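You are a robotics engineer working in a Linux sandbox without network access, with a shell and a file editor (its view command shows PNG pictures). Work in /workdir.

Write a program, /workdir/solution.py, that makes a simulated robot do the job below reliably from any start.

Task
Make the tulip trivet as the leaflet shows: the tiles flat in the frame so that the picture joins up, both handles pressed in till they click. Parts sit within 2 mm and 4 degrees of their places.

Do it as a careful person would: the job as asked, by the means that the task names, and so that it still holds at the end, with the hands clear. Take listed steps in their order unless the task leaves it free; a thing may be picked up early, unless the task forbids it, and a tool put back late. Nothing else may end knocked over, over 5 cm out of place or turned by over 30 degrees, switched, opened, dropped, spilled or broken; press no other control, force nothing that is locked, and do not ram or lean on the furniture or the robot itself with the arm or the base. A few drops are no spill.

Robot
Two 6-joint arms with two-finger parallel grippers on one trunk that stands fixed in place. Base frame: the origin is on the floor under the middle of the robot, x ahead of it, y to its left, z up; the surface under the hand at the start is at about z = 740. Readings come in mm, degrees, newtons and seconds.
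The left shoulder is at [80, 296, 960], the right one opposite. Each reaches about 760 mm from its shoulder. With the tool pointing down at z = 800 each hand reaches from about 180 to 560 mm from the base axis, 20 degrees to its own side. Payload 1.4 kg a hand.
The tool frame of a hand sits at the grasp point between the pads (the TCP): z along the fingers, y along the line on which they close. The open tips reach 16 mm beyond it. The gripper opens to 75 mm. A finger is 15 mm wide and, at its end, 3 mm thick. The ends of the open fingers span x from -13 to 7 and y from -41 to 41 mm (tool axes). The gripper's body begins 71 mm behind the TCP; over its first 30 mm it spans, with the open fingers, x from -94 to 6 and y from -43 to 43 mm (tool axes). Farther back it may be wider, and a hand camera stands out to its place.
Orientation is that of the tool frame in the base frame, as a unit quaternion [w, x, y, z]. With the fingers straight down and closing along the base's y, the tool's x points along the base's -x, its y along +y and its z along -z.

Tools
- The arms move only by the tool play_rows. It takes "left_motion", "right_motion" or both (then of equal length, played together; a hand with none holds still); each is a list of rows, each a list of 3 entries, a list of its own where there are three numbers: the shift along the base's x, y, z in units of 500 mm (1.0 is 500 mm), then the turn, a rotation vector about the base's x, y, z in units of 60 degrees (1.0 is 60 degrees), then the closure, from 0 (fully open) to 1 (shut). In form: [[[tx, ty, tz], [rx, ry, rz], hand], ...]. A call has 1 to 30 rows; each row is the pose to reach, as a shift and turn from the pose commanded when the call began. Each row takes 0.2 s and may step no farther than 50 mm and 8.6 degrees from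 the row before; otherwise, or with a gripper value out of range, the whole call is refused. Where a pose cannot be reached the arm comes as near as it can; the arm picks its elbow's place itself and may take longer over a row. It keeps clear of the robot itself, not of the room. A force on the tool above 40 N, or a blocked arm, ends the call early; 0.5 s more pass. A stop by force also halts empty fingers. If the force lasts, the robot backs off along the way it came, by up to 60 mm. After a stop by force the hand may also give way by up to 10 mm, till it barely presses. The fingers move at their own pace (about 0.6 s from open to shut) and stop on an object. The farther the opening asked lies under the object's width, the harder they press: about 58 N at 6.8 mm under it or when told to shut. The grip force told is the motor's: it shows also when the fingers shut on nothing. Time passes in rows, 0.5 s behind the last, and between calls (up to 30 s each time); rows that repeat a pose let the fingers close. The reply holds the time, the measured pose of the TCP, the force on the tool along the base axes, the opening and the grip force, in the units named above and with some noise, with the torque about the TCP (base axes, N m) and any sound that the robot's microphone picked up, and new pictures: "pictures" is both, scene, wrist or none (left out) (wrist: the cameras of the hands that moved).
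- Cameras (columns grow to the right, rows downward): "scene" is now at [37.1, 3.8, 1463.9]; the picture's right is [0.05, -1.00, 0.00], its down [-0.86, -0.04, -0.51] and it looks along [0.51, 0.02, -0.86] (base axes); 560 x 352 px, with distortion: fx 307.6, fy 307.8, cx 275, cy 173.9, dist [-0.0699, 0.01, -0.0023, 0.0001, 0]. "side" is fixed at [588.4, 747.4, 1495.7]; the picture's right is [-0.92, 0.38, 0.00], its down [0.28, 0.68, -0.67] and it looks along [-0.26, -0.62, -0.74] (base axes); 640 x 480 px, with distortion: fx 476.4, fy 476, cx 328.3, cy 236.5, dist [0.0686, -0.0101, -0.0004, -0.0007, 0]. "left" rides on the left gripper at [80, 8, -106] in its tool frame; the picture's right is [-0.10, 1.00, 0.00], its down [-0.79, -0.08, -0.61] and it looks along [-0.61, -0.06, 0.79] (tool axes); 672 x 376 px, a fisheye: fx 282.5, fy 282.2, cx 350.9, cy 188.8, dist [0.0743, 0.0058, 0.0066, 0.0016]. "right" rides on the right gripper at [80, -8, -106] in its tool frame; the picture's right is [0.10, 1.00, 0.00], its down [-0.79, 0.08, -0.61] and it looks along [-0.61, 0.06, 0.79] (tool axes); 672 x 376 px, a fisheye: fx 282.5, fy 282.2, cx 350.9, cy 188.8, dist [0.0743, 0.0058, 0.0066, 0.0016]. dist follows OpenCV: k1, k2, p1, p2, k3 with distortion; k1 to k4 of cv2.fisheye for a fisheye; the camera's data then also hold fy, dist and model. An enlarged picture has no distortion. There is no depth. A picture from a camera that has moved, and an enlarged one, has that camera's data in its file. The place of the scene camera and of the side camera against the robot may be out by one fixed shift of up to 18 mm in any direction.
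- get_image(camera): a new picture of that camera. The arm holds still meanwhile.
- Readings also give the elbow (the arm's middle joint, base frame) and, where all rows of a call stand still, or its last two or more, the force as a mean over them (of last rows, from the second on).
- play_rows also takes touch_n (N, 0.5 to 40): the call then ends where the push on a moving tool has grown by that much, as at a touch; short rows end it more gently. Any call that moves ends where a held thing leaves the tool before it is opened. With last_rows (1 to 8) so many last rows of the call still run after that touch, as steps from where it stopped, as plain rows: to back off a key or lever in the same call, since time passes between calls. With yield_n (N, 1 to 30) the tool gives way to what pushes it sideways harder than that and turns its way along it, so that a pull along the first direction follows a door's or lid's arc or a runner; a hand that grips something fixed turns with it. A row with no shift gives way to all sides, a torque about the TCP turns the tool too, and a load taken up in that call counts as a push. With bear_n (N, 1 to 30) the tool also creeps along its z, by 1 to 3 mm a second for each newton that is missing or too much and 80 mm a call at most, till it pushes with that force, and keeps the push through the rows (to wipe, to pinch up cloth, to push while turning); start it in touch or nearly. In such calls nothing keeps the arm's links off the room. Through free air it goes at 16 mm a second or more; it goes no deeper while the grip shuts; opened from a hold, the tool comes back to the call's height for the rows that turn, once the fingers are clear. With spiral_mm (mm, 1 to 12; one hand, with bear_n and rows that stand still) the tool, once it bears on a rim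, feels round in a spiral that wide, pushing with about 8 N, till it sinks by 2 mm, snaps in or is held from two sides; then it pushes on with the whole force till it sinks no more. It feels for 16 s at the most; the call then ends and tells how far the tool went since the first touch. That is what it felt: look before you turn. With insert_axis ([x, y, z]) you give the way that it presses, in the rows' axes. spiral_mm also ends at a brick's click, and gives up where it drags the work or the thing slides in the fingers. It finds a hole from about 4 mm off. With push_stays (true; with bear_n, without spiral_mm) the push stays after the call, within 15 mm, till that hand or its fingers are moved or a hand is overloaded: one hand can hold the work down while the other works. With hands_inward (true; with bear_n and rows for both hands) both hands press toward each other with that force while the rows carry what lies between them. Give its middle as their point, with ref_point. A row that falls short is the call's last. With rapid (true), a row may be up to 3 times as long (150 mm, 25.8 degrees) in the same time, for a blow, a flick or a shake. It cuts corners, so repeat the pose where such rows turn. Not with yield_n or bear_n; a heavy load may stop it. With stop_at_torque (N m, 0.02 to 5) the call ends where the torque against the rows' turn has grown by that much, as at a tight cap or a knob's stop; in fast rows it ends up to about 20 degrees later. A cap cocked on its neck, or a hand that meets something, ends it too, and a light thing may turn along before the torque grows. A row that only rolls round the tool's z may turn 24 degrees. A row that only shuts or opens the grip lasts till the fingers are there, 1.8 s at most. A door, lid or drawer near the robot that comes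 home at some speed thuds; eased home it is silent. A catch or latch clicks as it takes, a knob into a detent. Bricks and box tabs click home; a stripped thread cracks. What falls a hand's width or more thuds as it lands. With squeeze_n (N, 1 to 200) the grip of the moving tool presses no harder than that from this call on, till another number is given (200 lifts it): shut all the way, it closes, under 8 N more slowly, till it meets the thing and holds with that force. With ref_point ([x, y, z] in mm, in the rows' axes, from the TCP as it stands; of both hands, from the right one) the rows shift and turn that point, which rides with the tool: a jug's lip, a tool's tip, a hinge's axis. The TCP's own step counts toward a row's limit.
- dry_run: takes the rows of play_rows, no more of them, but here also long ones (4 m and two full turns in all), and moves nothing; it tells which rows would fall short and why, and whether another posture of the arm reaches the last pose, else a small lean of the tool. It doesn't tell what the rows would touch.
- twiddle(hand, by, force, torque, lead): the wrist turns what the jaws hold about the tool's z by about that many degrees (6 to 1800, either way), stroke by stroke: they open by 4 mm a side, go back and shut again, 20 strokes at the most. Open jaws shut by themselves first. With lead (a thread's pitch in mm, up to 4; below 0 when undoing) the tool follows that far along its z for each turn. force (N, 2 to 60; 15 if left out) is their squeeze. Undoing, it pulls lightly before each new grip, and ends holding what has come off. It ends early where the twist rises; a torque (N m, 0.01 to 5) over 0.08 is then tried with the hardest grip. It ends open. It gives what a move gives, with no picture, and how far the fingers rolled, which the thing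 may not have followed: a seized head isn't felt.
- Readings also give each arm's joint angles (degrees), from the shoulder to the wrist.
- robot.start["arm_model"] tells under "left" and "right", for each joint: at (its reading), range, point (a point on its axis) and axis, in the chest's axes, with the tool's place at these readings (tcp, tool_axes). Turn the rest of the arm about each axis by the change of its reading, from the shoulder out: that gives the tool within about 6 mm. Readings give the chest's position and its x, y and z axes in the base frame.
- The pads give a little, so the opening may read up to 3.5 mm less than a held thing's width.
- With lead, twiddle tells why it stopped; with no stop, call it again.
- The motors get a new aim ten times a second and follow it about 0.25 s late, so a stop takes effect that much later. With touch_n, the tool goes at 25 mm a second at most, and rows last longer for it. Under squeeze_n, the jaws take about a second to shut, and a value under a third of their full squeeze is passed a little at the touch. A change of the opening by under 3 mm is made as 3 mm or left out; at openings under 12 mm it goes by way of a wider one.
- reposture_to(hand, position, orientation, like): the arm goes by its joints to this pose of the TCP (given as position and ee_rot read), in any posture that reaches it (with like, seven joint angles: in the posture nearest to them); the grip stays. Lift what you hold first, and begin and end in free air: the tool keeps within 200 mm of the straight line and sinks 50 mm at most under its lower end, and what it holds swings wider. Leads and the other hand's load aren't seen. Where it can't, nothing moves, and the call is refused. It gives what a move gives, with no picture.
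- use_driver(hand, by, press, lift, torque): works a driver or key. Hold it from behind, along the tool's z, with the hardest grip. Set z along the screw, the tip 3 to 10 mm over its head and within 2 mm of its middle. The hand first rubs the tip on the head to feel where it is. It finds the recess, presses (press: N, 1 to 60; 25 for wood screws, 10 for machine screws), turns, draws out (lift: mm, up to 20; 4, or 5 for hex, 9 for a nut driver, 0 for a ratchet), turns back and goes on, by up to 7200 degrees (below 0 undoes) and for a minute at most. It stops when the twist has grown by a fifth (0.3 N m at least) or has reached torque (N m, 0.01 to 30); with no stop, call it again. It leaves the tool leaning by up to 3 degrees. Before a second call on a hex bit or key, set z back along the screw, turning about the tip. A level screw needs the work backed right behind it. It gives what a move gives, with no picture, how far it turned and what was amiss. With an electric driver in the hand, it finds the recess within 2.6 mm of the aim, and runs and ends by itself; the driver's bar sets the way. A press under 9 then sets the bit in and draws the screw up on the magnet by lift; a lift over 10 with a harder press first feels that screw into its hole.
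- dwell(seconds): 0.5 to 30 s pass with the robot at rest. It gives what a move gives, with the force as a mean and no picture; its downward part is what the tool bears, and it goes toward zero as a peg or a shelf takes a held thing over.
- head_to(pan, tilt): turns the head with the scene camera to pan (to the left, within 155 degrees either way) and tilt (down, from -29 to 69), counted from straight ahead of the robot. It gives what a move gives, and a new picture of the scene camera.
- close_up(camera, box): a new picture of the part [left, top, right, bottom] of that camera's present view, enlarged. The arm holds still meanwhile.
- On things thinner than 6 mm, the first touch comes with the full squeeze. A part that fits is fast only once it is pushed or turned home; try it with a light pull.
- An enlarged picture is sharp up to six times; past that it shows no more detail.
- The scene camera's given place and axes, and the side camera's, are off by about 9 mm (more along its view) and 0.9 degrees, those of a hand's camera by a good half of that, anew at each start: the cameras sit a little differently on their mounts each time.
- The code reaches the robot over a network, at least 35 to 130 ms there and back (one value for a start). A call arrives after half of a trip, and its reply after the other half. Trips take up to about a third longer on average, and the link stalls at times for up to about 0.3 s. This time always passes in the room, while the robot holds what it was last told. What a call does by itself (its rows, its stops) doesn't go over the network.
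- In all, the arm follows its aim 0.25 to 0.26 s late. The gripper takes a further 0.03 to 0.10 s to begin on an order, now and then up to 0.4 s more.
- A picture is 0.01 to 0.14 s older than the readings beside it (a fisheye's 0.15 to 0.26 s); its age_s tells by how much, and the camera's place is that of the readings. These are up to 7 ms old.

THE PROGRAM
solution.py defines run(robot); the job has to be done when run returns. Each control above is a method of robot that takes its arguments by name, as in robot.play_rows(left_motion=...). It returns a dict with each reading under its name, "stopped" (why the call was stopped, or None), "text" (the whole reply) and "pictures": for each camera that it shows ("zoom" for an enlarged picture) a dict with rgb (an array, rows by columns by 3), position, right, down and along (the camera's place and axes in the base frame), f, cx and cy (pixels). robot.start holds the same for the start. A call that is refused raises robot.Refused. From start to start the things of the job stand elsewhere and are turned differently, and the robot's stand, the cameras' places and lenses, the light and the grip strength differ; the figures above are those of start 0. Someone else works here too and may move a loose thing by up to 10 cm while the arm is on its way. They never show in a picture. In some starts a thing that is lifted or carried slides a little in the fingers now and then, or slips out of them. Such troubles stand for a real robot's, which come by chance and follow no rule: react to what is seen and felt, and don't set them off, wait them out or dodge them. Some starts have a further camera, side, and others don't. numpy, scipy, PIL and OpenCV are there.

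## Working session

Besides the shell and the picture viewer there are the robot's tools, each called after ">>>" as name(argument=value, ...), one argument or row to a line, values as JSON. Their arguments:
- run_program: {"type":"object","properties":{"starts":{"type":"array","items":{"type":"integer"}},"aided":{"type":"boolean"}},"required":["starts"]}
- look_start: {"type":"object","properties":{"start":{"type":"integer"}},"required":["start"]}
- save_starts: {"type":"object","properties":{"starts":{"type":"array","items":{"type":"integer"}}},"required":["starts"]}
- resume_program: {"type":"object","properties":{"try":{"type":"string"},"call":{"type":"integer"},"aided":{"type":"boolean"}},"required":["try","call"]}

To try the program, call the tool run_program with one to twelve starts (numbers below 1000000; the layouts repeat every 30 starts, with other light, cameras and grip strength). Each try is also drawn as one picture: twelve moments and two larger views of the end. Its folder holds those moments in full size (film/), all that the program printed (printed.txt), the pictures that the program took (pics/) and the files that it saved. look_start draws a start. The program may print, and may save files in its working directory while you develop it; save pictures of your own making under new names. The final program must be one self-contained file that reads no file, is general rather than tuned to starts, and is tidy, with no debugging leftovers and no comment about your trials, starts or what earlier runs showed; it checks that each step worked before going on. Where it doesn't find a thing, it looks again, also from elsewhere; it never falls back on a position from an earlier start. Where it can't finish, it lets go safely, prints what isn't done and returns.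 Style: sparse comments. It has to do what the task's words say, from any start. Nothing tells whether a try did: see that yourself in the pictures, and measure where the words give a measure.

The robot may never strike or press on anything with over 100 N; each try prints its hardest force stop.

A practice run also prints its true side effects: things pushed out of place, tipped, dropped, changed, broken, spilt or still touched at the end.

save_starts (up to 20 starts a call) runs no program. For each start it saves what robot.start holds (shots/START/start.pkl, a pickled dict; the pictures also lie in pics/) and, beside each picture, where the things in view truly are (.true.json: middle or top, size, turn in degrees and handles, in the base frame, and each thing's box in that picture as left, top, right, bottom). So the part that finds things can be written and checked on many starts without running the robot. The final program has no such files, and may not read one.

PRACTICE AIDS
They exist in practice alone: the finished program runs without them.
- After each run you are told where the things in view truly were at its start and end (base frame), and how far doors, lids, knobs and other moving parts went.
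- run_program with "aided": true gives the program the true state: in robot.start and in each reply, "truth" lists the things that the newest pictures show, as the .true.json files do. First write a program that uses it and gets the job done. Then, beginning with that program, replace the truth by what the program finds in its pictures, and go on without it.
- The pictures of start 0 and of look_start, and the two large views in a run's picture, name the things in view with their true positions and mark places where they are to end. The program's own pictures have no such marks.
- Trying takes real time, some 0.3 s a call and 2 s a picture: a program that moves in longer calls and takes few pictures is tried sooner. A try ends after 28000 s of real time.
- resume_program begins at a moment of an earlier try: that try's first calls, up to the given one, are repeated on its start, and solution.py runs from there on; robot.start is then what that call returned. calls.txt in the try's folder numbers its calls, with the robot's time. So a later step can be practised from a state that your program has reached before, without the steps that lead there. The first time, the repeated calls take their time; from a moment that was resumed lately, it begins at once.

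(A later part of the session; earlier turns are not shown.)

```bash
cd /workdir && cat src/picture.py src/view.py src/edges.py src/kit.py | cut -c1-220
```

```text
# The finished picture as the leaflet shows it from above: a JPEG with one pixel to the millimetre.
PICTURE = """
/9j/4AAQSkZJRgABAQAAAQABAAD/2wBDAAkGBwgHBgkIBwgKCgkLDRYPDQwMDRsUFRAWIB0iIiAdHx8kKDQsJCYxJx8fLT0tMTU3Ojo6Iys/RD84QzQ5Oj
f/2wBDAQoKCg0MDRoPDxo3JR8lNzc3Nzc3Nzc3Nzc3Nzc3Nzc3Nzc3Nzc3Nzc3Nzc3Nzc3Nzc3Nzc3Nzc3Nzc3Nzc3Nzf/wAARCABsAKIDAREAAhEBAxEB
/8QAGwAAAgIDAQAAAAAAAAAAAAAABAUDBgACBwH/xABDEAABAwIDBAYHBQYFBQEAAAABAgMEABEFEiEGEzFBFCJRYXGBByNUkZOhsTJCUsHRFRczYuHwJD
RTcnMWNkOCkqL/xAAaAQADAQEBAQAAAAAAAAAAAAABAgMEAAUG/8QALBEAAgIBAwMDBAIDAQEAAAAAAAECAxESITEEQVETIlIFMmFxFCMkM0KBNP/aAAwD
AQACEQMRAD8AV7I7MMbQMynH5LjJaXYZQDe9W6nqZVSUYo6utSWWOz6PIgTnE2QU5rXAFLDqLJLOx0oxTMHo9hEAjEH9e4U/q2fgT2njfo+hLd3f7QfB8B
Qd1i8BSiTH0axbdTEXlHssKCvm/AcRIF+jyOg2VLkg9yQab1rPwD2mp2CYaDZEuQN6rJqjhoT+VRn1FueEUjGDXJIPR4yTrPeA70inXUWvlIVxgbj0cx9L
4i8P/QUX1Fi7I5QibOejeOgX/aTx7sgpP5di7Ib04kTXo9iOthbeIvKF+SRTR6mcllJAlWovDN/3cxuJxF4eKRTfyLPwDTE1/d3HHHEH/JIND+RZ+DtETx
OwEVSyx+0HwCM993r2fnQ9azVnCOxHBv8Au0YUQE4i8T3oApvXs8IXTEjX6OGUadPev2ZBqK7+RZ4R2mJr+72KD6zE3Uj/AGXNH17PCOxEw+jxjUpnvEci
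UgXo+tZ4QMRJU+jVhbIcTiT3DUZBpS+vZ4QcRA8c2CawvCJM5OIOuFpGYIKQL0Y9RPUk0g6YtbFJSVZRqeHbWlxWRE3g6F6LAlUWeFJBG9HHlpWTqIp2LP
geLajsXNb4Qo7jMe5I0pI4fAr/ACQnduKdUAoJQAtQGhAPH3Vgv6h9Pes8MvCvXAnVHQlF2suUDMVHW+larffW2mThtI2Q51m0q03iQptXaOzxFeT03VZe
lvc2TrCU9ZAKgDXtQeVkwyWGCTAneR7C/re3+VVdIMTYrFspsdb2BvROF2IYg6zPhxUlOZ1V1JH4fHv/ACqcpYkkaaadVcpvse43MELC5ElBAOXKgE6hZ0
HzNJctsh6WPqWqJBsrLS5FfiX9ZGWdL6lKtQfqPKhQ1pLfUanC3PZhr2JNxsYiw1kHeo6xPIm+X6EedCU/dgSuhypc12GxSCNRRIALxW3Kytkpu3x7NarX
uydmyJYyt2tRWVKzAak3NVaJo0xSenD4u+IIcdIbZQdCtR/LtpYQ9SaSKwi3sB4feXhEeUtZcUtRUVHn1jp8qpNaZ4Qs1vgBm4lvcUZhsq9Wh9CHSPvK45
fIDXxq0YYg5MMYexyY5YW6kKUg9QEk34WrM+SaFu2C77LYiBw3XDs1oL7l+xl3ONJHVHhW98k1wdB9F5HQMSSeKnRb3Vlv/wBn/g6+0uDaglplfBK7pv2K
BNeN0fUpXSrk+WaLq8xTRkJxP7YcaVoFMgWPPU1j+qz/AMiMX4K9Ov6skC3zC6XCfNk7tRaVfiLcPKm6PrE6pUze6DZVmSnEm3a5OzzSkaOtpCkEcjXjxm
4w1rszQ0tePIRhstEyIhxAyqGik/hUONfXdLcrqlJHm3QcJtMglkKdjhV1APaAf7Va1Wc1EWEWwpvLwAt3WrozUuAuLRQMXxFUmfNxGIcwjOthk8iEcfIk
mstk/wCzJ9D0vTf42h9wnavEGsRTgyY6vUylb5VudrAD3k+6qXy9uxl+mU6bZN9iHDZgg7XRsysrchstL105kfMVLp5Ylg1/UKtdGfDAnZq8VlYnOCiG+D
J/CE/ZPyv50lkvfsW6WhQojF9y94LLdn4RFmB0lbrYKhyvwPzvW6KTWT5u6LhY4m7a1SJwzAiyCL+YpLH6a2FXuDFJ3RSpJ0vz5UlNjl7WdOGN0Ul7FVY7
jEzEbnokJCm4qeV7dZXnb3Wr2elpVcM92aa1tkHg7RDD9h0ZFgyt640yk8SrMTfyveozrcrmjPKOZ4NYaBGXgLDqyFuyd44TxJIN/rWq5YraRa1JQwWPHc
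XUhQw1lISpbRccIOqWx+ZOnvrJRVqeWQphqeSHaCSiXsQ7IQSS5ESVEcL2HGsspJWqP5Bpayzkyfsjwr0HyQXBf/RldMDEFjk6NO3SsPUzatS/BWMcwLng
iEy8LcYdF+sryNzXx7bdtke6Z6L2SYpQ4/GxxlMjWyShK/xC99e+odT1UrknLmJWFcYxeO422lgiZD3iB1gLg0Oo2asQtL/5ZPgDgkYO2oi1wUkdltKrTD
+ppi2v3izCjucXksJPVV17DvGtep9Dtbg4PsR62PEgqUcj7KT/AK1//wAqr17o53RmrfY1xZxSMLmuNkgojuEK7DlNJXFrcqmnJI59s7lewxbRGh4+YrLL
k+qeyi0KsPQsYyhhSlFLK7JSTokk3NvdTSbcUCMIqcpIJ2s/iIULghINx4mhDk6STpefIyjspj4GQBbM2VHzGlK+Rk8zSRY9gJAXs6G73U084gDzv+dehV
9p8z9Qji9j9JS3ORcgep179RSXpvBmrYs21xBULZya+0cqsmRB53UbfnT9NQ9SbOc1J4RV9nWE/wDTLjadCpKwT5V7/wBrRrWyK5spAE/E1OLBUyhRUAeF
v6mhFJZkLFb5Gu1WJGHjWHuR0hx2MsKCL6E9n0pbI6oY8nWLUsBkdD0bD5mLYm5nlyUG9+QPACmhBRWlBjFRWEMGwU+i9QWesY5UAewqJHyrwLP/AKs/kj
J5izm6fsjwr1XyYkX70Yi8Sb/zDTtNqx9RhWan4KRy44RacMeVh+KuxXvsrJWg9oPH3V8X1SdPUufZnqxWuvB7tSzupMKakdUOZVnxpOorTi5LudTL/ljl
lO+w7KdTYgeVLWvU6bDFk9NgpwNwxm8RjckLC0+ChSwt/obHnHM0R7Op3r0yWRqteRJPYP7Fe59Fr01uRm617pBUhCVCMoi6i7qef2TW5yeSSSwZMiJkRH
mQVDeNqRx7RaipyDFJNM5lgDioUt2FJGRxKt2oHkQdKjNbn09UlbSmuxG3mO07xIyneJ91q6XCGq4kT7WISWkKPHKflahHkK3qkjfEJRZwOOhejimklQ7g
K7GZAq2i5vsXPYeGuDs5GS6Mi3buquPxHT5Wr0a1iJ8t1dmu1sa7l7pZUFoWd2Tc6cxT53Mz4EHpBivydlZJQMxbKXClOvVB1P8AfZTxsUZpDVR3yVTDpm
bZLEUtqspLZUPAi36161m8U0bXwG7DNZIDi8tr5RfyufrRe0UgrgWYdGGK7VLU712mMziu8k2AoTfuSA+Qza6f0hTWGw+u6tYRYc1HQDyrpS0QcmdJ4Rbt
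o4YgbFPRCQdxES2k9tgAa8CTbvi/yZU04s5Gk9UeFeq+TMuDoHost0eZf/VH0rzeuzrX6NFPBc52HftBJLaw3JaIU2o/Q91eX1HSxvrx3NNdmiQG5LvHVA
xphbIULBfK/aDXhyruo9s1lGlaZPVFhmESgwkx33ULR9x5J0Pj2Glo9uYrhi2LO4Ey286l8xUm8lQu6fspSOHiedX6f6ddalHGECd8I7jHD4wgtpjI1SBc
K5k86+ooojTBQiedZY5yyyOR1Fx0K0Id0/8AlVQnFxkVjJNEpVmshJ1PyoRjqeAt4K3tZsivEFJxDDFJTMSkBSDoHQO/tqk4KSwa+j6x0Pfgp8kSWZTUiX
FeYktWS5nQQHAO/heoOEksM9uu+qbzB8m2KLTMntpSFOtpSkhtAuXDxAA+tLFPsPKUYw3eEOcI2Um4nMTMxxO5jpN0x73UvsB7B3Vpqpxuzyes+oqUdFXB
fE9TKlVrWsDWo8Q1QMkvMOBaOYeYodzuxM61naKEgKIBSUkXCh2GlnBSDGWk57imyb8AyXsKQX8PkJUl6On7bQPHKOYHHtrdRfiOiZeFqezBIswQNnW2Wh
mlO5khI0sb2JPZwrcpJ7mjOwtZxBjBYi2Iq99PkG7riNdeSU9tu2g3GPumwZS3ZZNhdln0yTjOMsFLlrRmV8UfzEdteN1vV+o9MSbeWWHbNATsxiGUkDdH
TlWOmT9SK/IkksNnGU/ZHhXuPkxrgv8A6PP8NFmpAL2Z0G7WttOdYrZKU912KqOFsy4tTVtLziPI77pH61HRHsgqT7slexcqbKVQniP5kpI+tT9PPKH1Y4
YvcaZfiPtuQXk75JSSltOl+Ftab060sKJN6pcsg2XxJ1qGrD5TDqnYhyHIASE8r6+IowlhYEjHs2N1zbLClRpACf5R+tU1fgbSQyZ6FlrPGfCUuXJUgcLH
vpZPPYaKx3JRMaH2WHtexuuTS7HYfk36aQmwYk27N3Q2DuQOyg2VOmO+UWuoKb0FHUDDXcVbJFtnDM4jKW444tRW23e4vwvSwaS4OTm1uxymUUdXoskp5e
rp9R2k0emLUghMSTfvb4V2o7SeN4gnpV1sSBZog+r7xS6twuOwS3ORlQrcv2It/D49lNqE0guIYgmJFkO7p4ICc3WRYX7KSx5jsFLG7E2AYfCcwwvYlBEp
6SsulSmcwseFj8/Os6snHhlaYtR3GrEPCoQK4mFpZV+JEcA++u9Sbe7KNBiJyQBmae7juzrSyra3AnkU7XSUO7OzmwlxJU3a602Hvo1bWRYZL2s5KmPZI9
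czw/HXsOzfhmRQ/JefRm2lcXECoqAS4DdJ4aVG94sX6CvtLsYrpAyO5kngdKTUDB63GSldiStXeeFByOwEFOXIeQ4/rQCIMWtg+MoxTKTFkp3Mm33TyVU3
7XknL2yyNVqzlCgQRluCOd6tEZmriUqcbSq2XNQkNE9lONx1xwpICXXMhPeRp86SUsNAbwbl1tBKVKWLcSBpT4Ca4gFdBfykqCmlWN+HVNB8AfAu2RUHsA
iqb6pbBQe8hRpYP2gr3iOruAaoBPcaYYi6QTK3CUG6UZlC458PzoZ3wDO+CN1DjkoJJCRuz38xQ7j9ggpG7yjkNO6mAVvaJ9eJzI2BxSbuELkqH3Ejl+fu
qc93pJTeXpQ8bjrYbS22pIbQAE9wFTdKNKswsGFC1ggEm3EiiqYnOxm/XWClWUnhY6VbG24mfAk2tbCdm8QNk3DdjY3tSxjFSWPIdTaZyBPAeFei+SKOje
i0kR8QsCbuDgL8qy3/AOxfoeP2j5U9eESVRns3RVDM2sjVtJP0B92lZdWiWHwTzpeGOY6srYIGZKtQtHWCu+rFCTeX03aj5VxwPNgonQ3Yz3VbcTl43seR
8jQaysAaysCPZ+Q60F4ZK/zUXqW/Ei+hHaP6UK5YWGJHwxq4VBSHFI4HRB4nQ00mUiKsddcXFjKCspL1kgciUqt87VO9YjknN7DKG+mVEafRwcQFHx51aL
yshTySuuFvCZahb1ba7f8AyTSyGfAr2HbU3grZPBalq+dh9KnDaItS9pZg11St1WUDU8rClc2aFFJblXwmWqZjb621qKXW1KRrxQFAJPu+tLVLVNmdPMmP
FNnpYBXruz9RV+5XsB4viYwyNmtvH1nIy1zWo8KEngSUsEGBYauA2uXKWHJkk5nl/h7h3UIxxyCMcbsdoAWpI+7xoTexaCMcbUlZyJuDr510ZJI6UW2IcW
xcJcVFhkLk3CVKQbhs8hfmo9nKklb2XJKcsbLkF2kbUxspMaz5gls5lH7yudVisOK/I0VhM5MngPCvQfJNHRvRWSI+IWt/ETx8Ky3/AOxfoeP2lox/D3Zs
QOxyOlMEraFtFdqT3H9Kz2QU44EnHUiqwpMxLG/wOaW0jVURwBSQeYseHlWON0q3pkRUpLgdYdtphziA3iRMKSnRSVg5Se5X61sjZFrJaM1IfMSkyWg7Fy
uoVqFJUCD7qX1fCLKGe4nx3Cnzu50MFE1g5kG/2xzSaDnliTr7x5J8JxiLizSN2A2+hQ3rR4pNj7xVFLUCElIE2tY6PhgktcGHkOFHdex+tC7eDQti2F+F
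ThAnIhPOEQ5RzR1gXyKOpT4HlUenvwtLEre+CyT20pwaWhtX22VgEniSK0t5RWS2wC7GlP7BgnTgoedzUn9qGp4Ndr5ylKYwiOspXJBU8RxS0OI8+HvqFk
tKOunhYQs2TJfxOfKQjKw0hMdo27NTb5VTpo4WSFS7j6c+zDcMh9wIQhokqPiKu3hl28RyJ8BbXic97HZqcrY6kVCvup7f776WKy8ko+56mWEWtnQQpB42
1qhUXYpjUHAkbyS+FKI6jCTdau4D86nPGDtajyV13GsbxlClhxGHQTfRH2yP936WrJO7GyIyulLjgL2XgpeHS2U5YzV0xr/ePBTh7+IHnVqK8e6XJ1ce4T
tYMuzuIpPENWFPv60TXH7GciT9keFeo+TOi/8Ao2bU7GnBNv4gv7qxdVZomv0UrjqiXVkuRTZw3Qr5GoxuUguvBTtpMNmYXiCsYw9smM6cz7aNS2eardh5
1CSVmdiF1LXuRjYgY5HDhCd4Rrbj/Wsr1QZnwpfsBbTi+zTy3cKeG5WbqbULtq8uRq0Lk+R42Sr5HMP0hIUgNY1AWwq/8VnrI93EfOrZTWxoh1EXyEzWWp
bScY2fcQuY2beqsd4OOo7be+mWcJ9wySy5RDImIxNoYhjL6i1NlDzJ4pNrG3dS2zyNU1NMqzkd9cORhzh/xsBd0K/EBqkisr9ssmWScJY8Fow2eMWgIfTo
nIc6PwrHEe+vQo+1miUlJZQNsvNaibMLeeVZtkLWe4gn+lFY0CVywsiN+e+Y8rG5o/xEgBLSPwp5AVgm9c8IjOTk8j/CHEbPbPtCcEhSiXHOt1itWth38q
9BJQjuWj7Ygryenvpm7QAxYKRnZYWoJun+btqaak9xsZjmQLie3MBtYZw2M7JQgWGUZEX+vyp/UURHNIUDFsfxl0pZWYTR4pY0Nu9VQs6jBJ2t7RCo+DQ4
AMmc5vHOalm9z9TWSVkp8Ctd5Mxgv7STEwoSVNwUK9c6NAEjkO/uq9NO+WNGLm/wXyOy3GaQzFCUtpSEpR2AVtNPAm2wQobPT1Ef+PnXYWuL/I6ezOQp4D
wre+SSOi+iz/L4h/yp+lef1sczT/Bap4RdHnGloWguJChxBNiDWFPDKto3jqQ4m9wQRbu8K1VYxgjPdlF2p2fcwt5eJ4OD0e+Z5hJtkP4k93dSWxi3gzWU
5WpEWHbQsvoSh4FajpdAuT4iscq2iKk+GgpyJAnKUhLam12ubJt7xS5lELjF8CxeAyYLi38OeU27ayVNKym9+yqwuY0NUcgMubizTqX5LYVJQbiQ2nduE9
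/I1TWpner/AOMnXtGmZMjzltlEpA3cgJGjiO0jkRQlHKwGdmrd8jzCXhh+JndkKgTwSkjghy358PdVOms/5Z0JY2AIai/hEbDknqvPKddPY2kj6kfKjZPT
XgGfbgExHGIxxBolveRIuqU8ErWOA8KlQtPuYqayRft+fOl9JDAcfT/CU8nqNd6U8z41WdndjepjkkcwzEMSO8xFbsl1Ss2Z5VreA5Cou3uFynKA1h4JGY
bG+GYjkNEioOxsRVrubTMTh4ewQzkuOSeA8a6MHJnOSW0RZh+F4ltM4HnVqYhKP8QjrLH8o7O+ttVKHjU3vI6DDhR8PhsRorYbabGWw495PjWlLBoSwFOW
yE9nCuCJ9tP+2J//AB1y+5fsK4ZxpPAeFb3yTR0L0YKIjzQkC5dA1PdWDrFma37FqniJcMRw9mYgCQWyocFJOo/vvrJ6cX3DOKlyhA7gchlZEVxld9bZi0
T5p0PuoShpWVIh6Ms+0AdweQtd38GceVwuqYlQ+ZqT1eRXTYFRMBkuocbuzhbZToGbLcJ7zwAqldcZP3M7+PJclfXh2O4K6ckdclu5s9H1zDvH6006kycq
ZJ5ROztE8MyZUdaVIFyFtlJ7PzqDqSDFWLOUGNY1ClIyPtkA8iMwqbg1wLu+UDSWsCPWWVA9wNxRTmLoXZEHR3VRlDCG5rrKtQlbJtftSe2rQjJvI3py7I
ijtSGkuRJR6JmPrFu6EI42A8b0LMp7g0y4aC2o2Bs2UXFOkcyD+lScpsGhBbOJYYwfUNEd4RrSuMmFYXYgmbQtoBcZbJI6uov8hTxryh/c4bIAC8fxewjw
Xy2rgpfUR+VVUIruBUWS5G+GbGDftvY9J3oBv0drRJ7iatBRfBePTqG7LoytBXdpCUNISEISNAAOyrrCXJR5ZLmC1cNOd6OpAwzUhCNc6R4612pHYYm2xX
m2anjMD6vkKMWtS/YUnhnH0/ZHhW98kkTJU40VBt1xAJ1CVEUNpJZR264Ztv5HtL/xDQ0w+KOy/Jm/ke0v/ENHTD4o7L8mb+R7S/8AENdoh8Udl+TN/I9p
e+Ia7RD4o7L8mb+R7S98Q12mHxR2X5JWn5G7ePSHrhvTrnTUVOcYZWyGi3vuQdLle1P/ABDT+nX8ULl+TOlyvan/AIhrvTr+KOy/JnTZntcj4ho+nD4o7V
LyZ0yWeMt/4hrvTr+KO1S8mdMl+1P/ABDQ9Kv4o7U/JnTZftT/AMQ13pV/FHan5JelyTGuZL18/HOb8KT04Kf2obL08kXS5XtT/wAQ0/pw+KF1S8mdKle1
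P/ENHRD4o7VLyZ0qV7U/8Q0NEPijsvyZ0qV7U/8AENdoh8Udl+TOlSvan/iGu0Q+KOy/J4p+QtJSuS8pJ4grJBoqMU8pI7Lfc8S2LDU8Km5vI6isH//Z
"""


# ---------------------------------------------------------------- pictures

class View:
    """A picture with its lens; T is the camera's pose (x right, y down, z along)."""

    def __init__(self, pic, T=None):
        self.rgb = np.asarray(pic['rgb'], np.float32)
        self.h, self.w = self.rgb.shape[:2]
        self.f = np.array([pic['f'], pic.get('fy', pic['f'])])
        self.c = np.array([pic['cx'], pic['cy']])
        self.dist = pic.get('dist')
        self.fisheye = pic.get('model') == 'fisheye'
        u, _, vt = np.linalg.svd(np.array([pic['right'], pic['down'], pic['along']]).T)
        self.given = pose(u @ vt, pic['position'])
        self.T = self.given if T is None else T
        self.mask = None
        self._blurred = {}

    def pixels(self, P):
        """Pixels of points given in the camera's axes."""
        P = np.asarray(P, float)
        if self.fisheye:
            r = np.maximum(np.hypot(P[..., 0], P[..., 1]), 1e-9)
            t = np.minimum(np.arctan2(r, P[..., 2]), 1.6)
            k, s = self.dist, t * t
            xy = P[..., :2] * (t * (1 + s * (k[0] + s * (k[1] + s * (k[2] + s * k[3])))) / r)[..., None]
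        else:
            xy = P[..., :2] / np.maximum(P[..., 2:], 1e-3)
            if self.dist is not None:
                k1, k2, p1, p2, k3 = self.dist
                x, y = xy[..., 0], xy[..., 1]
                s = np.minimum(x * x + y * y, 3.0)
                g = 1 + s * (k1 + s * (k2 + s * k3))
                xy = np.stack([x * g + 2 * p1 * x * y + p2 * (s + 2 * x * x),
                               y * g + p1 * (s + 2 * y * y) + 2 * p2 * x * y], -1)
        return xy * self.f + self.c - 0.5

    def project(self, pts, T=None):
        M = inv(self.T) if T is None else inv(self.T) @ T
        return self.pixels(apply(M, pts))

    def rays(self, uv):
        """Directions, in outer axes, of the rays through pixels."""
        uv = np.asarray(uv, float)
        xy = (uv + 0.5 - self.c) / self.f
        for _ in range(12):
            if self.fisheye:
                t = np.maximum(np.linalg.norm(xy, axis=-1, keepdims=True), 1e-9)
                d = np.concatenate([xy / t * np.sin(t), np.cos(t)], -1)
            else:
                d = np.concatenate([xy, np.ones_like(xy[..., :1])], -1)
            xy = xy + 0.7 * (uv - self.pixels(d)) / self.f
        return unit(d) @ self.T[:3, :3].T

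    def on_level(self, uv, z):
        d = self.rays(uv)
        return self.T[:3, 3] + d * ((z - self.T[2, 3]) / d[..., 2:])

    def sees(self, uv, margin=2):
        ok = (uv[..., 0] > margin) & (uv[..., 0] < self.w - 1 - margin) & \
             (uv[..., 1] > margin) & (uv[..., 1] < self.h - 1 - margin)
        if self.mask is not None:
            ok &= self.mask[np.clip(uv[..., 1], 0, self.h - 1).astype(int), np.clip(uv[..., 0], 0, self.w - 1).astype(int)]
        return ok

    def sample(self, uv, blur=0.0):
        blur = round(blur, 1)
        if blur not in self._blurred:
            self._blurred[blur] = cv2.GaussianBlur(self.rgb, (0, 0), blur) if blur else self.rgb
        m = np.asarray(uv, np.float32)
        grid = m if m.ndim == 3 else m.reshape(1, -1, 2)
        out = cv2.remap(self._blurred[blur], grid, None, cv2.INTER_LINEAR, borderMode=cv2.BORDER_REPLICATE)
        return out.reshape(m.shape[:-1] + (3,))


# ---------------------------------------------------------------- fitting models to edges

def brightness(rgb):
    return rgb @ np.array([0.3, 0.55, 0.15], np.float32) + 8.0


def paleness(rgb):
    """High on the board's yellow wood and low on the frame's red wood, in light and in shade."""
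    return np.log(rgb + 8.0) @ np.array([-1.0, 2.0, -1.0], np.float32)


def find_edges(view, T, pts, dirs, outs, reach, slope, spread=2.0):
    """Looks across each model edge for the picture's edge.

    slope maps colour profiles (inside to outside) to an edge strength between their samples.
    Gives the pixels found, the normals and the strengths.
    """
    uv = view.project(pts, T)
    tan = view.project(pts + 0.3 * dirs, T) - uv
    tan /= np.linalg.norm(tan, axis=1, keepdims=True) + 1e-9
    nor = np.stack([-tan[:, 1], tan[:, 0]], 1)
    nor *= np.where(((view.project(pts + 0.3 * outs, T) - uv) * nor).sum(1) < 0, -1, 1)[:, None]
    step = 0.5 if reach < 8 else 1.0
    s = np.arange(-reach - 2 * step, reach + 2.1 * step, step)
    grid = uv[:, None] + s[None, :, None] * nor[:, None]
    rgb = sum(view.sample(grid + t * spread * tan[:, None], 0.7 * step / 0.5) for t in (-1, -0.5, 0, 0.5, 1)) / 5
    g = slope(rgb) / step
    mid = (s[1:] + s[:-1]) / 2
    peak = (g[:, 1:-1] >= g[:, :-2]) & (g[:, 1:-1] >= g[:, 2:]) & view.sees(grid[:, 1:-2])
    k = np.argmax(np.where(peak, g[:, 1:-1], 0) * (1 - 0.5 * (mid[1:-1] / (reach + step)) ** 2), 1) + 1
    i = np.arange(len(pts))
    a, b, c = g[i, k - 1], g[i, k], g[i, k + 1]
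    at = mid[k] + step * np.clip(0.5 * (a - c) / np.minimum(a - 2 * b + c, -1e-9), -0.5, 0.5)
    return uv + at[:, None] * nor, nor, np.where(peak[i, k - 1], np.maximum(b, 0), 0) * view.sees(uv)


def rising(rgb):
    light = brightness(rgb)
    if rgb.shape[1] > 22:
        return np.diff(np.log(light), axis=1)
    return np.diff(light, axis=1) / light.mean(1, keepdims=True)


def falling(rgb):
    return -rising(rgb)


def changing(rgb):
    return np.linalg.norm(np.diff(rgb, axis=1), axis=2) / (1.7 * brightness(rgb).mean(1, keepdims=True))


def onto_board(rgb):
    tint = 3.0 * np.diff(cv2.GaussianBlur(paleness(rgb), (7, 1), 1.0), axis=1)
    return tint if rgb.shape[1] > 22 else np.sqrt(np.maximum(tint, 0) * changing(rgb))


def off_board(rgb):
    return np.sqrt(np.maximum(onto_board(rgb[:, ::-1])[:, ::-1] + 0.01, 0) * np.maximum(falling(rgb), 0))


def dark_line(rgb):
    light = np.log(brightness(rgb))
    light = (light[:, 1:] + light[:, :-1]) / 2
    hollow = cv2.morphologyEx(light, cv2.MORPH_BLACKHAT, np.ones((1, 11), np.uint8), borderType=cv2.BORDER_REPLICATE)
    return 0.4 * cv2.GaussianBlur(hollow, (7, 1), 1.2)


def settle(T, terms, sigma, prior=None, pivot=(0, 0, 0), rounds=4):
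    """Robust pose that puts model points on the edges found.

    terms: (view, points, pixels, normals, weights); prior: (pose, mm, degrees).
    """
    P = pose(None, pivot)
    steps = np.diag([0.1] * 3 + [0.05] * 3)

    def misfit(M):
        return np.concatenate([((v.project(p, M) - uv) * n).sum(1) for v, p, uv, n, _ in terms])

    def moved(x):
        return nudged(T @ P, x) @ inv(P)

    weight = np.concatenate([t[4] for t in terms])
    for k in range(rounds):
        r = misfit(T)
        J = np.stack([(misfit(moved(d)) - r) / d.sum() for d in steps], 1)
        s = sigma * (2.0 if k == 0 else 1.0)
        w = weight / (1 + (r / s) ** 2) ** 2 / s ** 2
        H, g = J.T @ (J * w[:, None]) + 1e-3 * np.eye(6), J.T @ (w * r)
        if prior is not None:
            stiff = 1 / np.concatenate([np.broadcast_to(prior[1], 3), np.broadcast_to(prior[2], 3)]) ** 2
            H, g = H + np.diag(stiff), g + stiff * np.concatenate(gap(prior[0] @ P, T @ P))
        T = moved(-np.linalg.solve(H, g))
    return T, misfit(T), H


# ---------------------------------------------------------------- the kit: board and frame
# All planning is in the kit's axes: origin on the board under the frame's middle, x away from the robot, z up.

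BOARD, TABLE, BOARD_HEIGHT = (100.0, 370.0), -13.0, 753.0
FRAME, FRAME_TOP, POCKET_FLOOR, PITCH = (69.0, 127.0), 14.0, 9.0, 58.0
POCKET_HALF, WALL_TOP = 27.6, (27.8, 12.8)
HOLE_X, HOLE_Y = 32.0, 111.0
HOLDER, HOLDERS_AT, HOLDER_TOP = (45.0, 11.0), ((-50.0, 300.0), (-50.0, -305.0)), 12.0


def box_outline(half, eye, z, step, corner, facing, centre=(0, 0)):
    """Points, tangents and outward directions along those sides of a rectangle that face the eye, or away."""
    pts, dirs, outs = [np.zeros((0, 3))], [np.zeros((0, 3))], [np.zeros((0, 3))]
    for axis, sign in ((0, 1), (0, -1), (1, 1), (1, -1)):
        out, along = sign * np.eye(3)[axis], np.eye(3)[1 - axis]
        n = int(2 * (half[1 - axis] - corner) / step) + 1
        t = np.linspace(-1, 1, n) * (half[1 - axis] - corner)
        p = np.append(centre, z) + out * half[axis] + t[:, None] * along
        sight = eye - p[0]
        if facing in (None, sight @ out > 0.1 * sight[2]):
            if sight @ out < 0:
                p += 0.5 * (unit(out * sight[2] - UP * (sight @ out)) - out - UP)
            pts.append(p)
            dirs.append(np.tile(along, (n, 1)))
            outs.append(np.tile(out, (n, 1)))
    return np.concatenate(pts), np.concatenate(dirs), np.concatenate(outs)


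def hole_outlines(eye):
    """The far rims of the four bores, where the countersink meets the dark."""
    pts, dirs, outs = [], [], []
    for x in (-HOLE_X, HOLE_X):
        for y in (-HOLE_Y, HOLE_Y):
            c = np.array([x, y, FRAME_TOP - 2.0])
            sight = c - eye
            steep = np.hypot(*sight[:2]) < -0.9 * sight[2]
            a = np.arctan2(sight[1], sight[0]) + np.radians(np.arange(-180, 180, 30) if steep else np.arange(-75, 76, 30))
            out = np.stack([np.cos(a), np.sin(a), 0 * a], 1)
            pts.append(c + 2.5 * out)
            dirs.append(np.cross(UP, out))
            outs.append(out)
    return np.concatenate(pts), np.concatenate(dirs), np.concatenate(outs)


def wall_outlines(eye, focal, offset, z, inward):
    """A line along each pocket wall that faces the eye."""
    pts, dirs, outs = [np.zeros((0, 3))], [np.zeros((0, 3))], [np.zeros((0, 3))]
    for row in (-0.5, 0.5):
        for column in (-1, 0, 1):
            for out in np.array([[1.0, 0, 0], [-1, 0, 0], [0, 1, 0], [0, -1, 0]]):
                along = np.cross(UP, out)
                p = [row * PITCH, column * PITCH, z] + offset * out + np.arange(-21, 22, 6)[:, None] * along
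                sight = p - eye
                p = p[4.0 * focal * (sight @ out) / (sight ** 2).sum(1) > 2.0]
                pts.append(p)
                dirs.append(np.tile(along, (len(p), 1)))
                outs.append(np.tile(-out if inward else out, (len(p), 1)))
    return np.concatenate(pts), np.concatenate(dirs), np.concatenate(outs)


def kit_terms(view, K, reach):
    eye = apply(inv(K), view.T[:3, 3])
    parts = [(box_outline(FRAME, eye, FRAME_TOP - 1.0, 3.0, 21.0, False), onto_board, 1.0, 2.0),
             (box_outline(BOARD, eye, -0.5, 8.0, 4.0, None), off_board, 0.5, 2.0)]
    if reach > 3:
        parts.append((wall_outlines(eye, view.f[0], POCKET_HALF, POCKET_FLOOR + 2.3, True), dark_line, 1.0, 2.0))
    else:
        parts += [(box_outline(FRAME, eye, 0.0, 3.0, 21.0, True), rising, 0.5, 2.0),
                  (box_outline(np.subtract(FRAME, 0.45), eye, FRAME_TOP - 0.7, 3.0, 21.0, True), changing, 0.5, 2.0),
                  (wall_outlines(eye, view.f[0], POCKET_HALF, POCKET_FLOOR, True), rising, 0.6, 2.0),
                  (wall_outlines(eye, view.f[0], *WALL_TOP, False), rising, 0.6, 2.0),
                  (hole_outlines(eye), rising, 1.0, 0.3)]
    terms, count = [], 0.0
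    for (pts, dirs, outs), slope, worth, spread in parts:
        seen = view.sees(view.project(pts, K), 4)
        if spread < 1:
            seen &= np.linalg.norm(pts - eye, axis=1) < 0.8 * view.f[0]
        if seen.any():
            uv, nor, strength = find_edges(view, K, pts[seen], dirs[seen], outs[seen], reach, slope, spread)
            terms.append((view, pts[seen], uv, nor, worth * np.clip(strength / 0.06 - 0.3, 0, 1)))
            count += worth * seen.sum()
    return terms, count


def fit_kit(views, K, reaches, prior=None, pivot=(0, 0, 0)):
    """The kit's pose as the views show it, the share of its edges found, and the fit's stiffness."""
    for reach in reaches:
        found = [kit_terms(v, K, reach) for v in views]
        terms = [t for f in found for t in f[0]]
        if not terms:
            return K, 0.0, np.zeros((6, 6))
        K, misfit, H = settle(K, terms, max(0.5, reach / 3), prior, pivot)
    weight = np.concatenate([t[4] for t in terms])
    return K, (weight * (np.abs(misfit) < 1.0)).sum() / sum(f[1] for f in found), H


def top_view(view, T, xs, ys):
    """The plane z = 0 of T as seen from above, rows along xs and columns along ys."""
    grid = np.stack([*np.meshgrid(xs, ys, indexing='ij'), np.zeros((len(xs), len(ys)))], -1)
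    uv = view.project(grid, T)
    return view.sample(uv), view.sees(uv)


def search_kit(view):
    """The kit's rough pose in the base frame: a light board with a dark frame in its middle."""
    step = 4.0
    x, y = np.meshgrid(np.arange(-124, 125, step), np.arange(-392, 393, step), indexing='ij')
    board = (np.abs(x) < BOARD[0]) & (np.abs(y) < BOARD[1])
    frame = (np.abs(x) < FRAME[0]) & (np.abs(y) < FRAME[1])
    pattern = (board & ~frame).astype(np.float32)
    xs, ys = np.arange(-380, 381, step), np.arange(-760, 761, step)
    best = (0.0, None)
    for yaw in range(-30, 31, 3):
        T = pose(rz(yaw), [480, 0, BOARD_HEIGHT])
        match = cv2.matchTemplate(np.log(brightness(top_view(view, T, xs, ys)[0])), pattern, cv2.TM_CCOEFF_NORMED)
        _, score, _, (j, i) = cv2.minMaxLoc(match)
        if score > best[0]:
            best = (score, T @ pose(None, [xs[i] - x[0, 0], ys[j] - y[0, 0], 0]))
    return best[1]
```

```bash
cd /workdir && cat src/tile.py src/gripper.py
```

```text
# ---------------------------------------------------------------- seeing tiles
# Tile axes: origin in the middle of the painted face, x to the picture's top, y to its left.

TILES = ('yellow tulip', 'red tulip', 'purple tulip', 'two-leaf', 'stem', 'one-leaf')
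TILE_HALF, TILE_THICK = 27.0, 10.0
CELL = {name: (1 - k // 3 * 2, 1 - k % 3) for k, name in enumerate(TILES)}
FACE_GRID = np.arange(26.5, -27, -1.0)
ARTWORK = cv2.imdecode(np.frombuffer(base64.b64decode(PICTURE), np.uint8), cv2.IMREAD_COLOR)[:, :, ::-1]
FACES = {name: np.log(ARTWORK[k // 3 * 54:k // 3 * 54 + 54, k % 3 * 54:k % 3 * 54 + 54].astype(np.float32) + 14)
         for k, name in enumerate(TILES)}


def seat_of(name):
    """A tile's place in the kit's axes."""
    row, column = CELL[name]
    return pose(None, [row * PITCH / 2, column * PITCH, POCKET_FLOOR + TILE_THICK])


def detail(image, valid, fine, coarse):
    """Band-pass of the valid part of an image, which takes out light and shade."""
    v = valid.astype(np.float32)

    def smooth(s):
        return cv2.GaussianBlur(image * v[..., None], (0, 0), s, borderType=cv2.BORDER_CONSTANT) / \
            (cv2.GaussianBlur(v, (0, 0), s, borderType=cv2.BORDER_CONSTANT)[..., None] + 1e-4)
    return smooth(fine) - smooth(coarse)


def log_patch(view, T, xs, ys):
    grid = np.stack([*np.meshgrid(xs, ys, indexing='ij'), np.zeros((len(xs), len(ys)))], -1)
    uv = view.project(grid, T)
    scale = view.f[0] / np.linalg.norm(T[:3, 3] - view.T[:3, 3]) * abs(xs[1] - xs[0])
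    rgb = view.sample(uv, round(0.35 * scale * 2) / 2 if scale > 1.5 else 0.0)
    seen = view.sees(uv)
    level = np.percentile(rgb[seen], 80) if seen.any() else 200.0
    return np.log(rgb + 0.07 * level + 1), seen, grid


def fit_tile(view, name, T, bands=((2.0, 9.0), (1.0, 5.0), (0.6, 3.0)), sure=(20.0, 20.0)):
    """Refines a tile's pose on its painted face; gives the pose and how alike the face looks."""
    start, alike = T, 0.0
    inner = np.zeros((54, 54), bool)
    inner[1:-1, 1:-1] = True
    stiff = np.diag(1 / np.concatenate([np.broadcast_to(sure[0], 3), np.broadcast_to(sure[1], 3)]) ** 2)
    for fine, coarse in bands:
        for _ in range(8):
            patch, seen, grid = log_patch(view, T, FACE_GRID, FACE_GRID)
            valid = seen & inner
            eye = apply(inv(T), view.T[:3, 3])
            if valid.mean() < 0.35 or eye[2] < 0.12 * np.linalg.norm(eye):
                return T, 0.0
            got, want = detail(patch, valid, fine, coarse), detail(FACES[name], valid, fine, coarse)
            a, b = got[valid], want[valid]
            alike = float((a * b).sum() / np.sqrt((a * a).sum() * (b * b).sum() + 1e-9))
            gain = np.sqrt(cv2.GaussianBlur((want ** 2).sum(-1) * valid, (0, 0), 10) /
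                           (cv2.GaussianBlur((got ** 2).sum(-1) * valid, (0, 0), 10) + 1e-9))
            got = got * gain[..., None]
            du, dv = (-g[valid] for g in np.gradient((got + want) / 2, axis=(0, 1)))
            p = grid[valid]
            moves = np.stack([np.tile(a, (len(p), 1)) for a in T[:3, :3]] +
                             [np.radians(np.cross(a, p)) for a in T[:3, :3]], 1)
            sight = p - eye
            slide = moves[..., :2] - moves[..., 2:] * (sight[:, :2] / sight[:, 2:])[:, None]
            J = du[..., None] * slide[:, None, :, 0] + dv[..., None] * slide[:, None, :, 1]
            r = (got - want)[valid]
            size = np.linalg.norm(r, axis=1)
            noise = np.percentile(size, 75) + 0.01
            w = 1 / (1 + (size / (2 * noise)) ** 2) / (3 * noise) ** 2 / max(1.0, 2 * fine) ** 2
            Jw = (J * w[:, None, None]).reshape(-1, 6)
            x = -np.linalg.solve(Jw.T @ J.reshape(-1, 6) + stiff, Jw.T @ r.ravel() + stiff @ np.concatenate(gap(start, T)))
            T = nudged(T, x / max(1.0, np.abs(x).max() / 6))
            if np.abs(x).max() < 0.05 * fine:
                break
    return T, alike


def match_tile(view, names, T, radius, turns, leans):
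    """Best rough (likeness, name, pose) among shifts, turns and leans about the pose T."""
    xs = np.arange(round(radius / 2) + 13, -round(radius / 2) - 14, -1) * 2.0
    full = np.ones((27, 27), bool)
    small = {n: detail(cv2.resize(FACES[n], (27, 27), interpolation=cv2.INTER_AREA), full, 0.9, 8.0) for n in names}
    quarters = range(4) if max(turns) - min(turns) > 60 else (0,)
    best = (-1.0, None, T)
    for lean in leans:
        for turn in turns:
            M = pose(rot(lean) @ T[:3, :3] @ rz(turn), T[:3, 3])
            patch, seen, _ = log_patch(view, M, xs, xs)
            patch = detail(patch, seen, 0.9, 12.0) * seen[..., None]
            for n in names:
                for k in quarters:
                    match = cv2.matchTemplate(patch, np.ascontiguousarray(np.rot90(small[n], k)), cv2.TM_CCOEFF_NORMED)
                    _, score, _, (j, i) = cv2.minMaxLoc(np.nan_to_num(match))
                    if score > best[0]:
                        best = (score, n, M @ pose(rz(90 * k), [xs[i + 13], xs[j + 13], 0]))
    return best


LEVEL = [(0, 0, 0)]
LEANS = [(20 * np.cos(a), 20 * np.sin(a), 0) for a in np.arange(8) * np.pi / 4]
ALL_TURNS = range(0, 90, 10)


def identify_tile(view, names, point, radius=24):
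    """(likeness, name, pose) of the tile near a point, whichever way it lies."""
    best = (0.0, None, None)
    for leans in (LEVEL, LEANS[::2], LEANS[1::2]):
        score, name, T = match_tile(view, names, pose(None, point), radius, ALL_TURNS, leans)
        if score > 0.25:
            T, alike = fit_tile(view, name, T, ((2.0, 9.0), (1.0, 5.0)), ((30.0, 30.0, 2.0), 12.0))
            if alike > best[0] and tilt_of(T) < 50:
                best = (alike, name, T)
        if best[0] > 0.85:
            break
    return best


def peaks(score, count, spacing):
    top = (score == cv2.dilate(score, np.ones((spacing, spacing), np.uint8))) & (score > 0)
    at = np.argwhere(top)
    return at[np.argsort(-score[top])[:count]]


def table_map(views, z, step):
    """The table top from above, pieced together from the views."""
    xs, ys = np.arange(-330, 250, step), np.arange(-620, 620, step)
    image, have = np.zeros((len(xs), len(ys), 3), np.float32), np.zeros((len(xs), len(ys)), bool)
    for v in sorted(views, key=lambda v: v.f[0]):
        rgb, seen = top_view(v, pose(None, [0, 0, z]), xs, ys)
        image[seen], have = rgb[seen], have | seen
    return image, have, xs, ys


def best_view(views, point, size=45.0):
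    """The sharpest view that shows all round a point."""
    ring = point + size * np.array([[1, 1, 0], [1, -1, 0], [-1, 1, 0], [-1, -1, 0]])
    return max(views, key=lambda v: (v.sees(v.project(ring)).sum(), v.f[0]))


def find_tiles(views, names):
    """Poses of those of the named tiles that the views show."""
    z = TILE_THICK - 2
    image, have, xs, ys = table_map(views, z, 2.5)
    r, g, b = np.moveaxis(np.log(image + 0.25 * np.median(image[have]) + 1), -1, 0)
    light = cv2.GaussianBlur(g, (0, 0), 6) - np.median(g[have])
    tints = ((TILES[:1], np.minimum(r, g) - b), (TILES[1:2], r - np.maximum(g, b)),
             (TILES[2:3], np.minimum(r + 0.3, b) - g), (TILES[3:], g - np.maximum(r, b)))
    found = {}
    for group, tint in tints:
        group = [n for n in group if n in names]
        tint = np.clip(tint - np.median(tint[have]) - 0.1, 0, 0.5) * have
        score = cv2.GaussianBlur(tint, (0, 0), 3.5) * np.clip(light + 0.3, 0.05, 1.0)
        for i, j in peaks(score, 10 if group else 0, 15):
            point = np.array([xs[i], ys[j], z])
            if any(np.linalg.norm(T[:2, 3] - point[:2]) < 25 for _, T in found.values()):
                continue
            alike, name, T = identify_tile(best_view(views, point), group, point)
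            if alike > max(0.62, found.get(name, (0,))[0]):
                found[name] = (alike, T)
            if all(found.get(n, (0,))[0] > 0.78 for n in group):
                break
    return {n: T for n, (_, T) in found.items()}


# ---------------------------------------------------------------- the gripper in its own camera
# One finger's outline in tool axes, y counted from its pad: up the outer edge, over the tip, down the back.

FINGER = np.array([[6.5, 21.95, -44.8], [6.7, 15.05, -29.0], [6.7, 7.7, -11.4], [6.75, 5.6, 0.15], [6.85, 2.85, 14.85],
                   [6.8, 1.95, 15.85], [5.9, 0.27, 15.95], [-3.4, 0.08, 15.3], [-5.5, 0.08, 13.7], [-16.2, 0.04, 1.35],
                   [-25.6, 0.6, -9.2], [-40.1, 1.6, -25.75]])
FINGER_ROOT = np.array([[7.0, 30.0, -60.0], [7.0, 0.0, -60.0], [-75.0, 0.0, -60.0], [-75.0, 30.0, -60.0]])


def finger_points(points, opening, side):
    return (points + [0, opening / 2, 0]) * [1, side, 1]


def finger_outline(opening):
    pts, dirs, outs = [], [], []
    for k, (a, b) in enumerate(zip(FINGER, FINGER[1:])):
        n = int(np.clip(np.linalg.norm(b - a) / 0.8, 3, 12))
        out = [0, 1, 0] if k < 4 else [0.5, 0.3, 1] if k < 6 else [0, -1, 0]
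        for side in (1, -1):
            pts.append(finger_points(a + (np.arange(n)[:, None] + 0.5) / n * (b - a), opening, side))
            dirs.append(np.tile(unit(b - a) * [1, side, 1], (n, 1)))
            outs.append(np.tile(np.multiply(out, [1, side, 1]), (n, 1)))
    return np.concatenate(pts), np.concatenate(dirs), np.concatenate(outs)


def fit_fingers(shots, nominal):
    """The camera's true mount from (view, opening) pairs, and the share of the outline found."""
    for view, _ in shots:
        view.T = nominal
    scale = shots[0][0].f[0] / 282
    best = (nominal, 0.0)
    for start in ((0, 0, 0), (0, 6, 0), (0, -6, 0), (6, 0, 5), (-6, 0, -5)):
        T = pose(None, start)
        for reach in (12, 8, 5, 3, 2, 1.5):
            terms = []
            for view, opening in shots:
                pts, dirs, outs = finger_outline(opening)
                uv, nor, strength = find_edges(view, T, pts, dirs, outs, reach * scale, rising, 1.0)
                terms.append((view, pts, uv, nor, np.clip(strength * scale / 0.1 - 0.3, 0, 1)))
            T, misfit, _ = settle(T, terms, max(0.4, reach * scale / 4), (np.eye(4), 4.5, 0.4))
        share = np.mean(np.concatenate([t[4] for t in terms]) * (np.abs(misfit) < 0.5 * scale))
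        if share > best[1]:
            best = (inv(T) @ nominal, share)
        if share > 0.7:
            break
    return best


def hide(view, corners, margin=3):
    """Masks out the convex body with these corners."""
    a, b = np.triu_indices(len(corners), 1)
    s = np.linspace(0, 1, 5)[:, None, None]
    P = apply(inv(view.T), (corners[a] * s + corners[b] * (1 - s)).reshape(-1, 3))
    P = P[P[:, 2] > 0.15 * np.linalg.norm(P, axis=1)]
    if len(P) > 2:
        mask = np.ones((view.h, view.w), np.uint8) if view.mask is None else view.mask.astype(np.uint8)
        hull = cv2.convexHull(np.round(view.pixels(P)).astype(np.int32))
        cv2.fillConvexPoly(mask, hull, 0)
        cv2.polylines(mask, [hull], True, 0, 2 * margin + 1)
        view.mask = mask > 0


def box_corners(low, high):
    return np.array(np.meshgrid(*zip(low, high))).reshape(3, -1).T.astype(float)


def hide_gripper(view, tool, opening):
    view.mask = None
    if view.fisheye:
        v, u = np.mgrid[:view.h, :view.w]
        view.mask = np.hypot(u - view.c[0], v - view.c[1]) < 1.2 * view.f[0]
    for side in (1, -1):
        for part in (FINGER[2:11], np.concatenate([FINGER[:3], FINGER[10:], FINGER_ROOT])):
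            hide(view, apply(tool, finger_points(part, opening, side)))
    hide(view, apply(tool, box_corners((-40, -60, -85), (8, 60, -58))))
```

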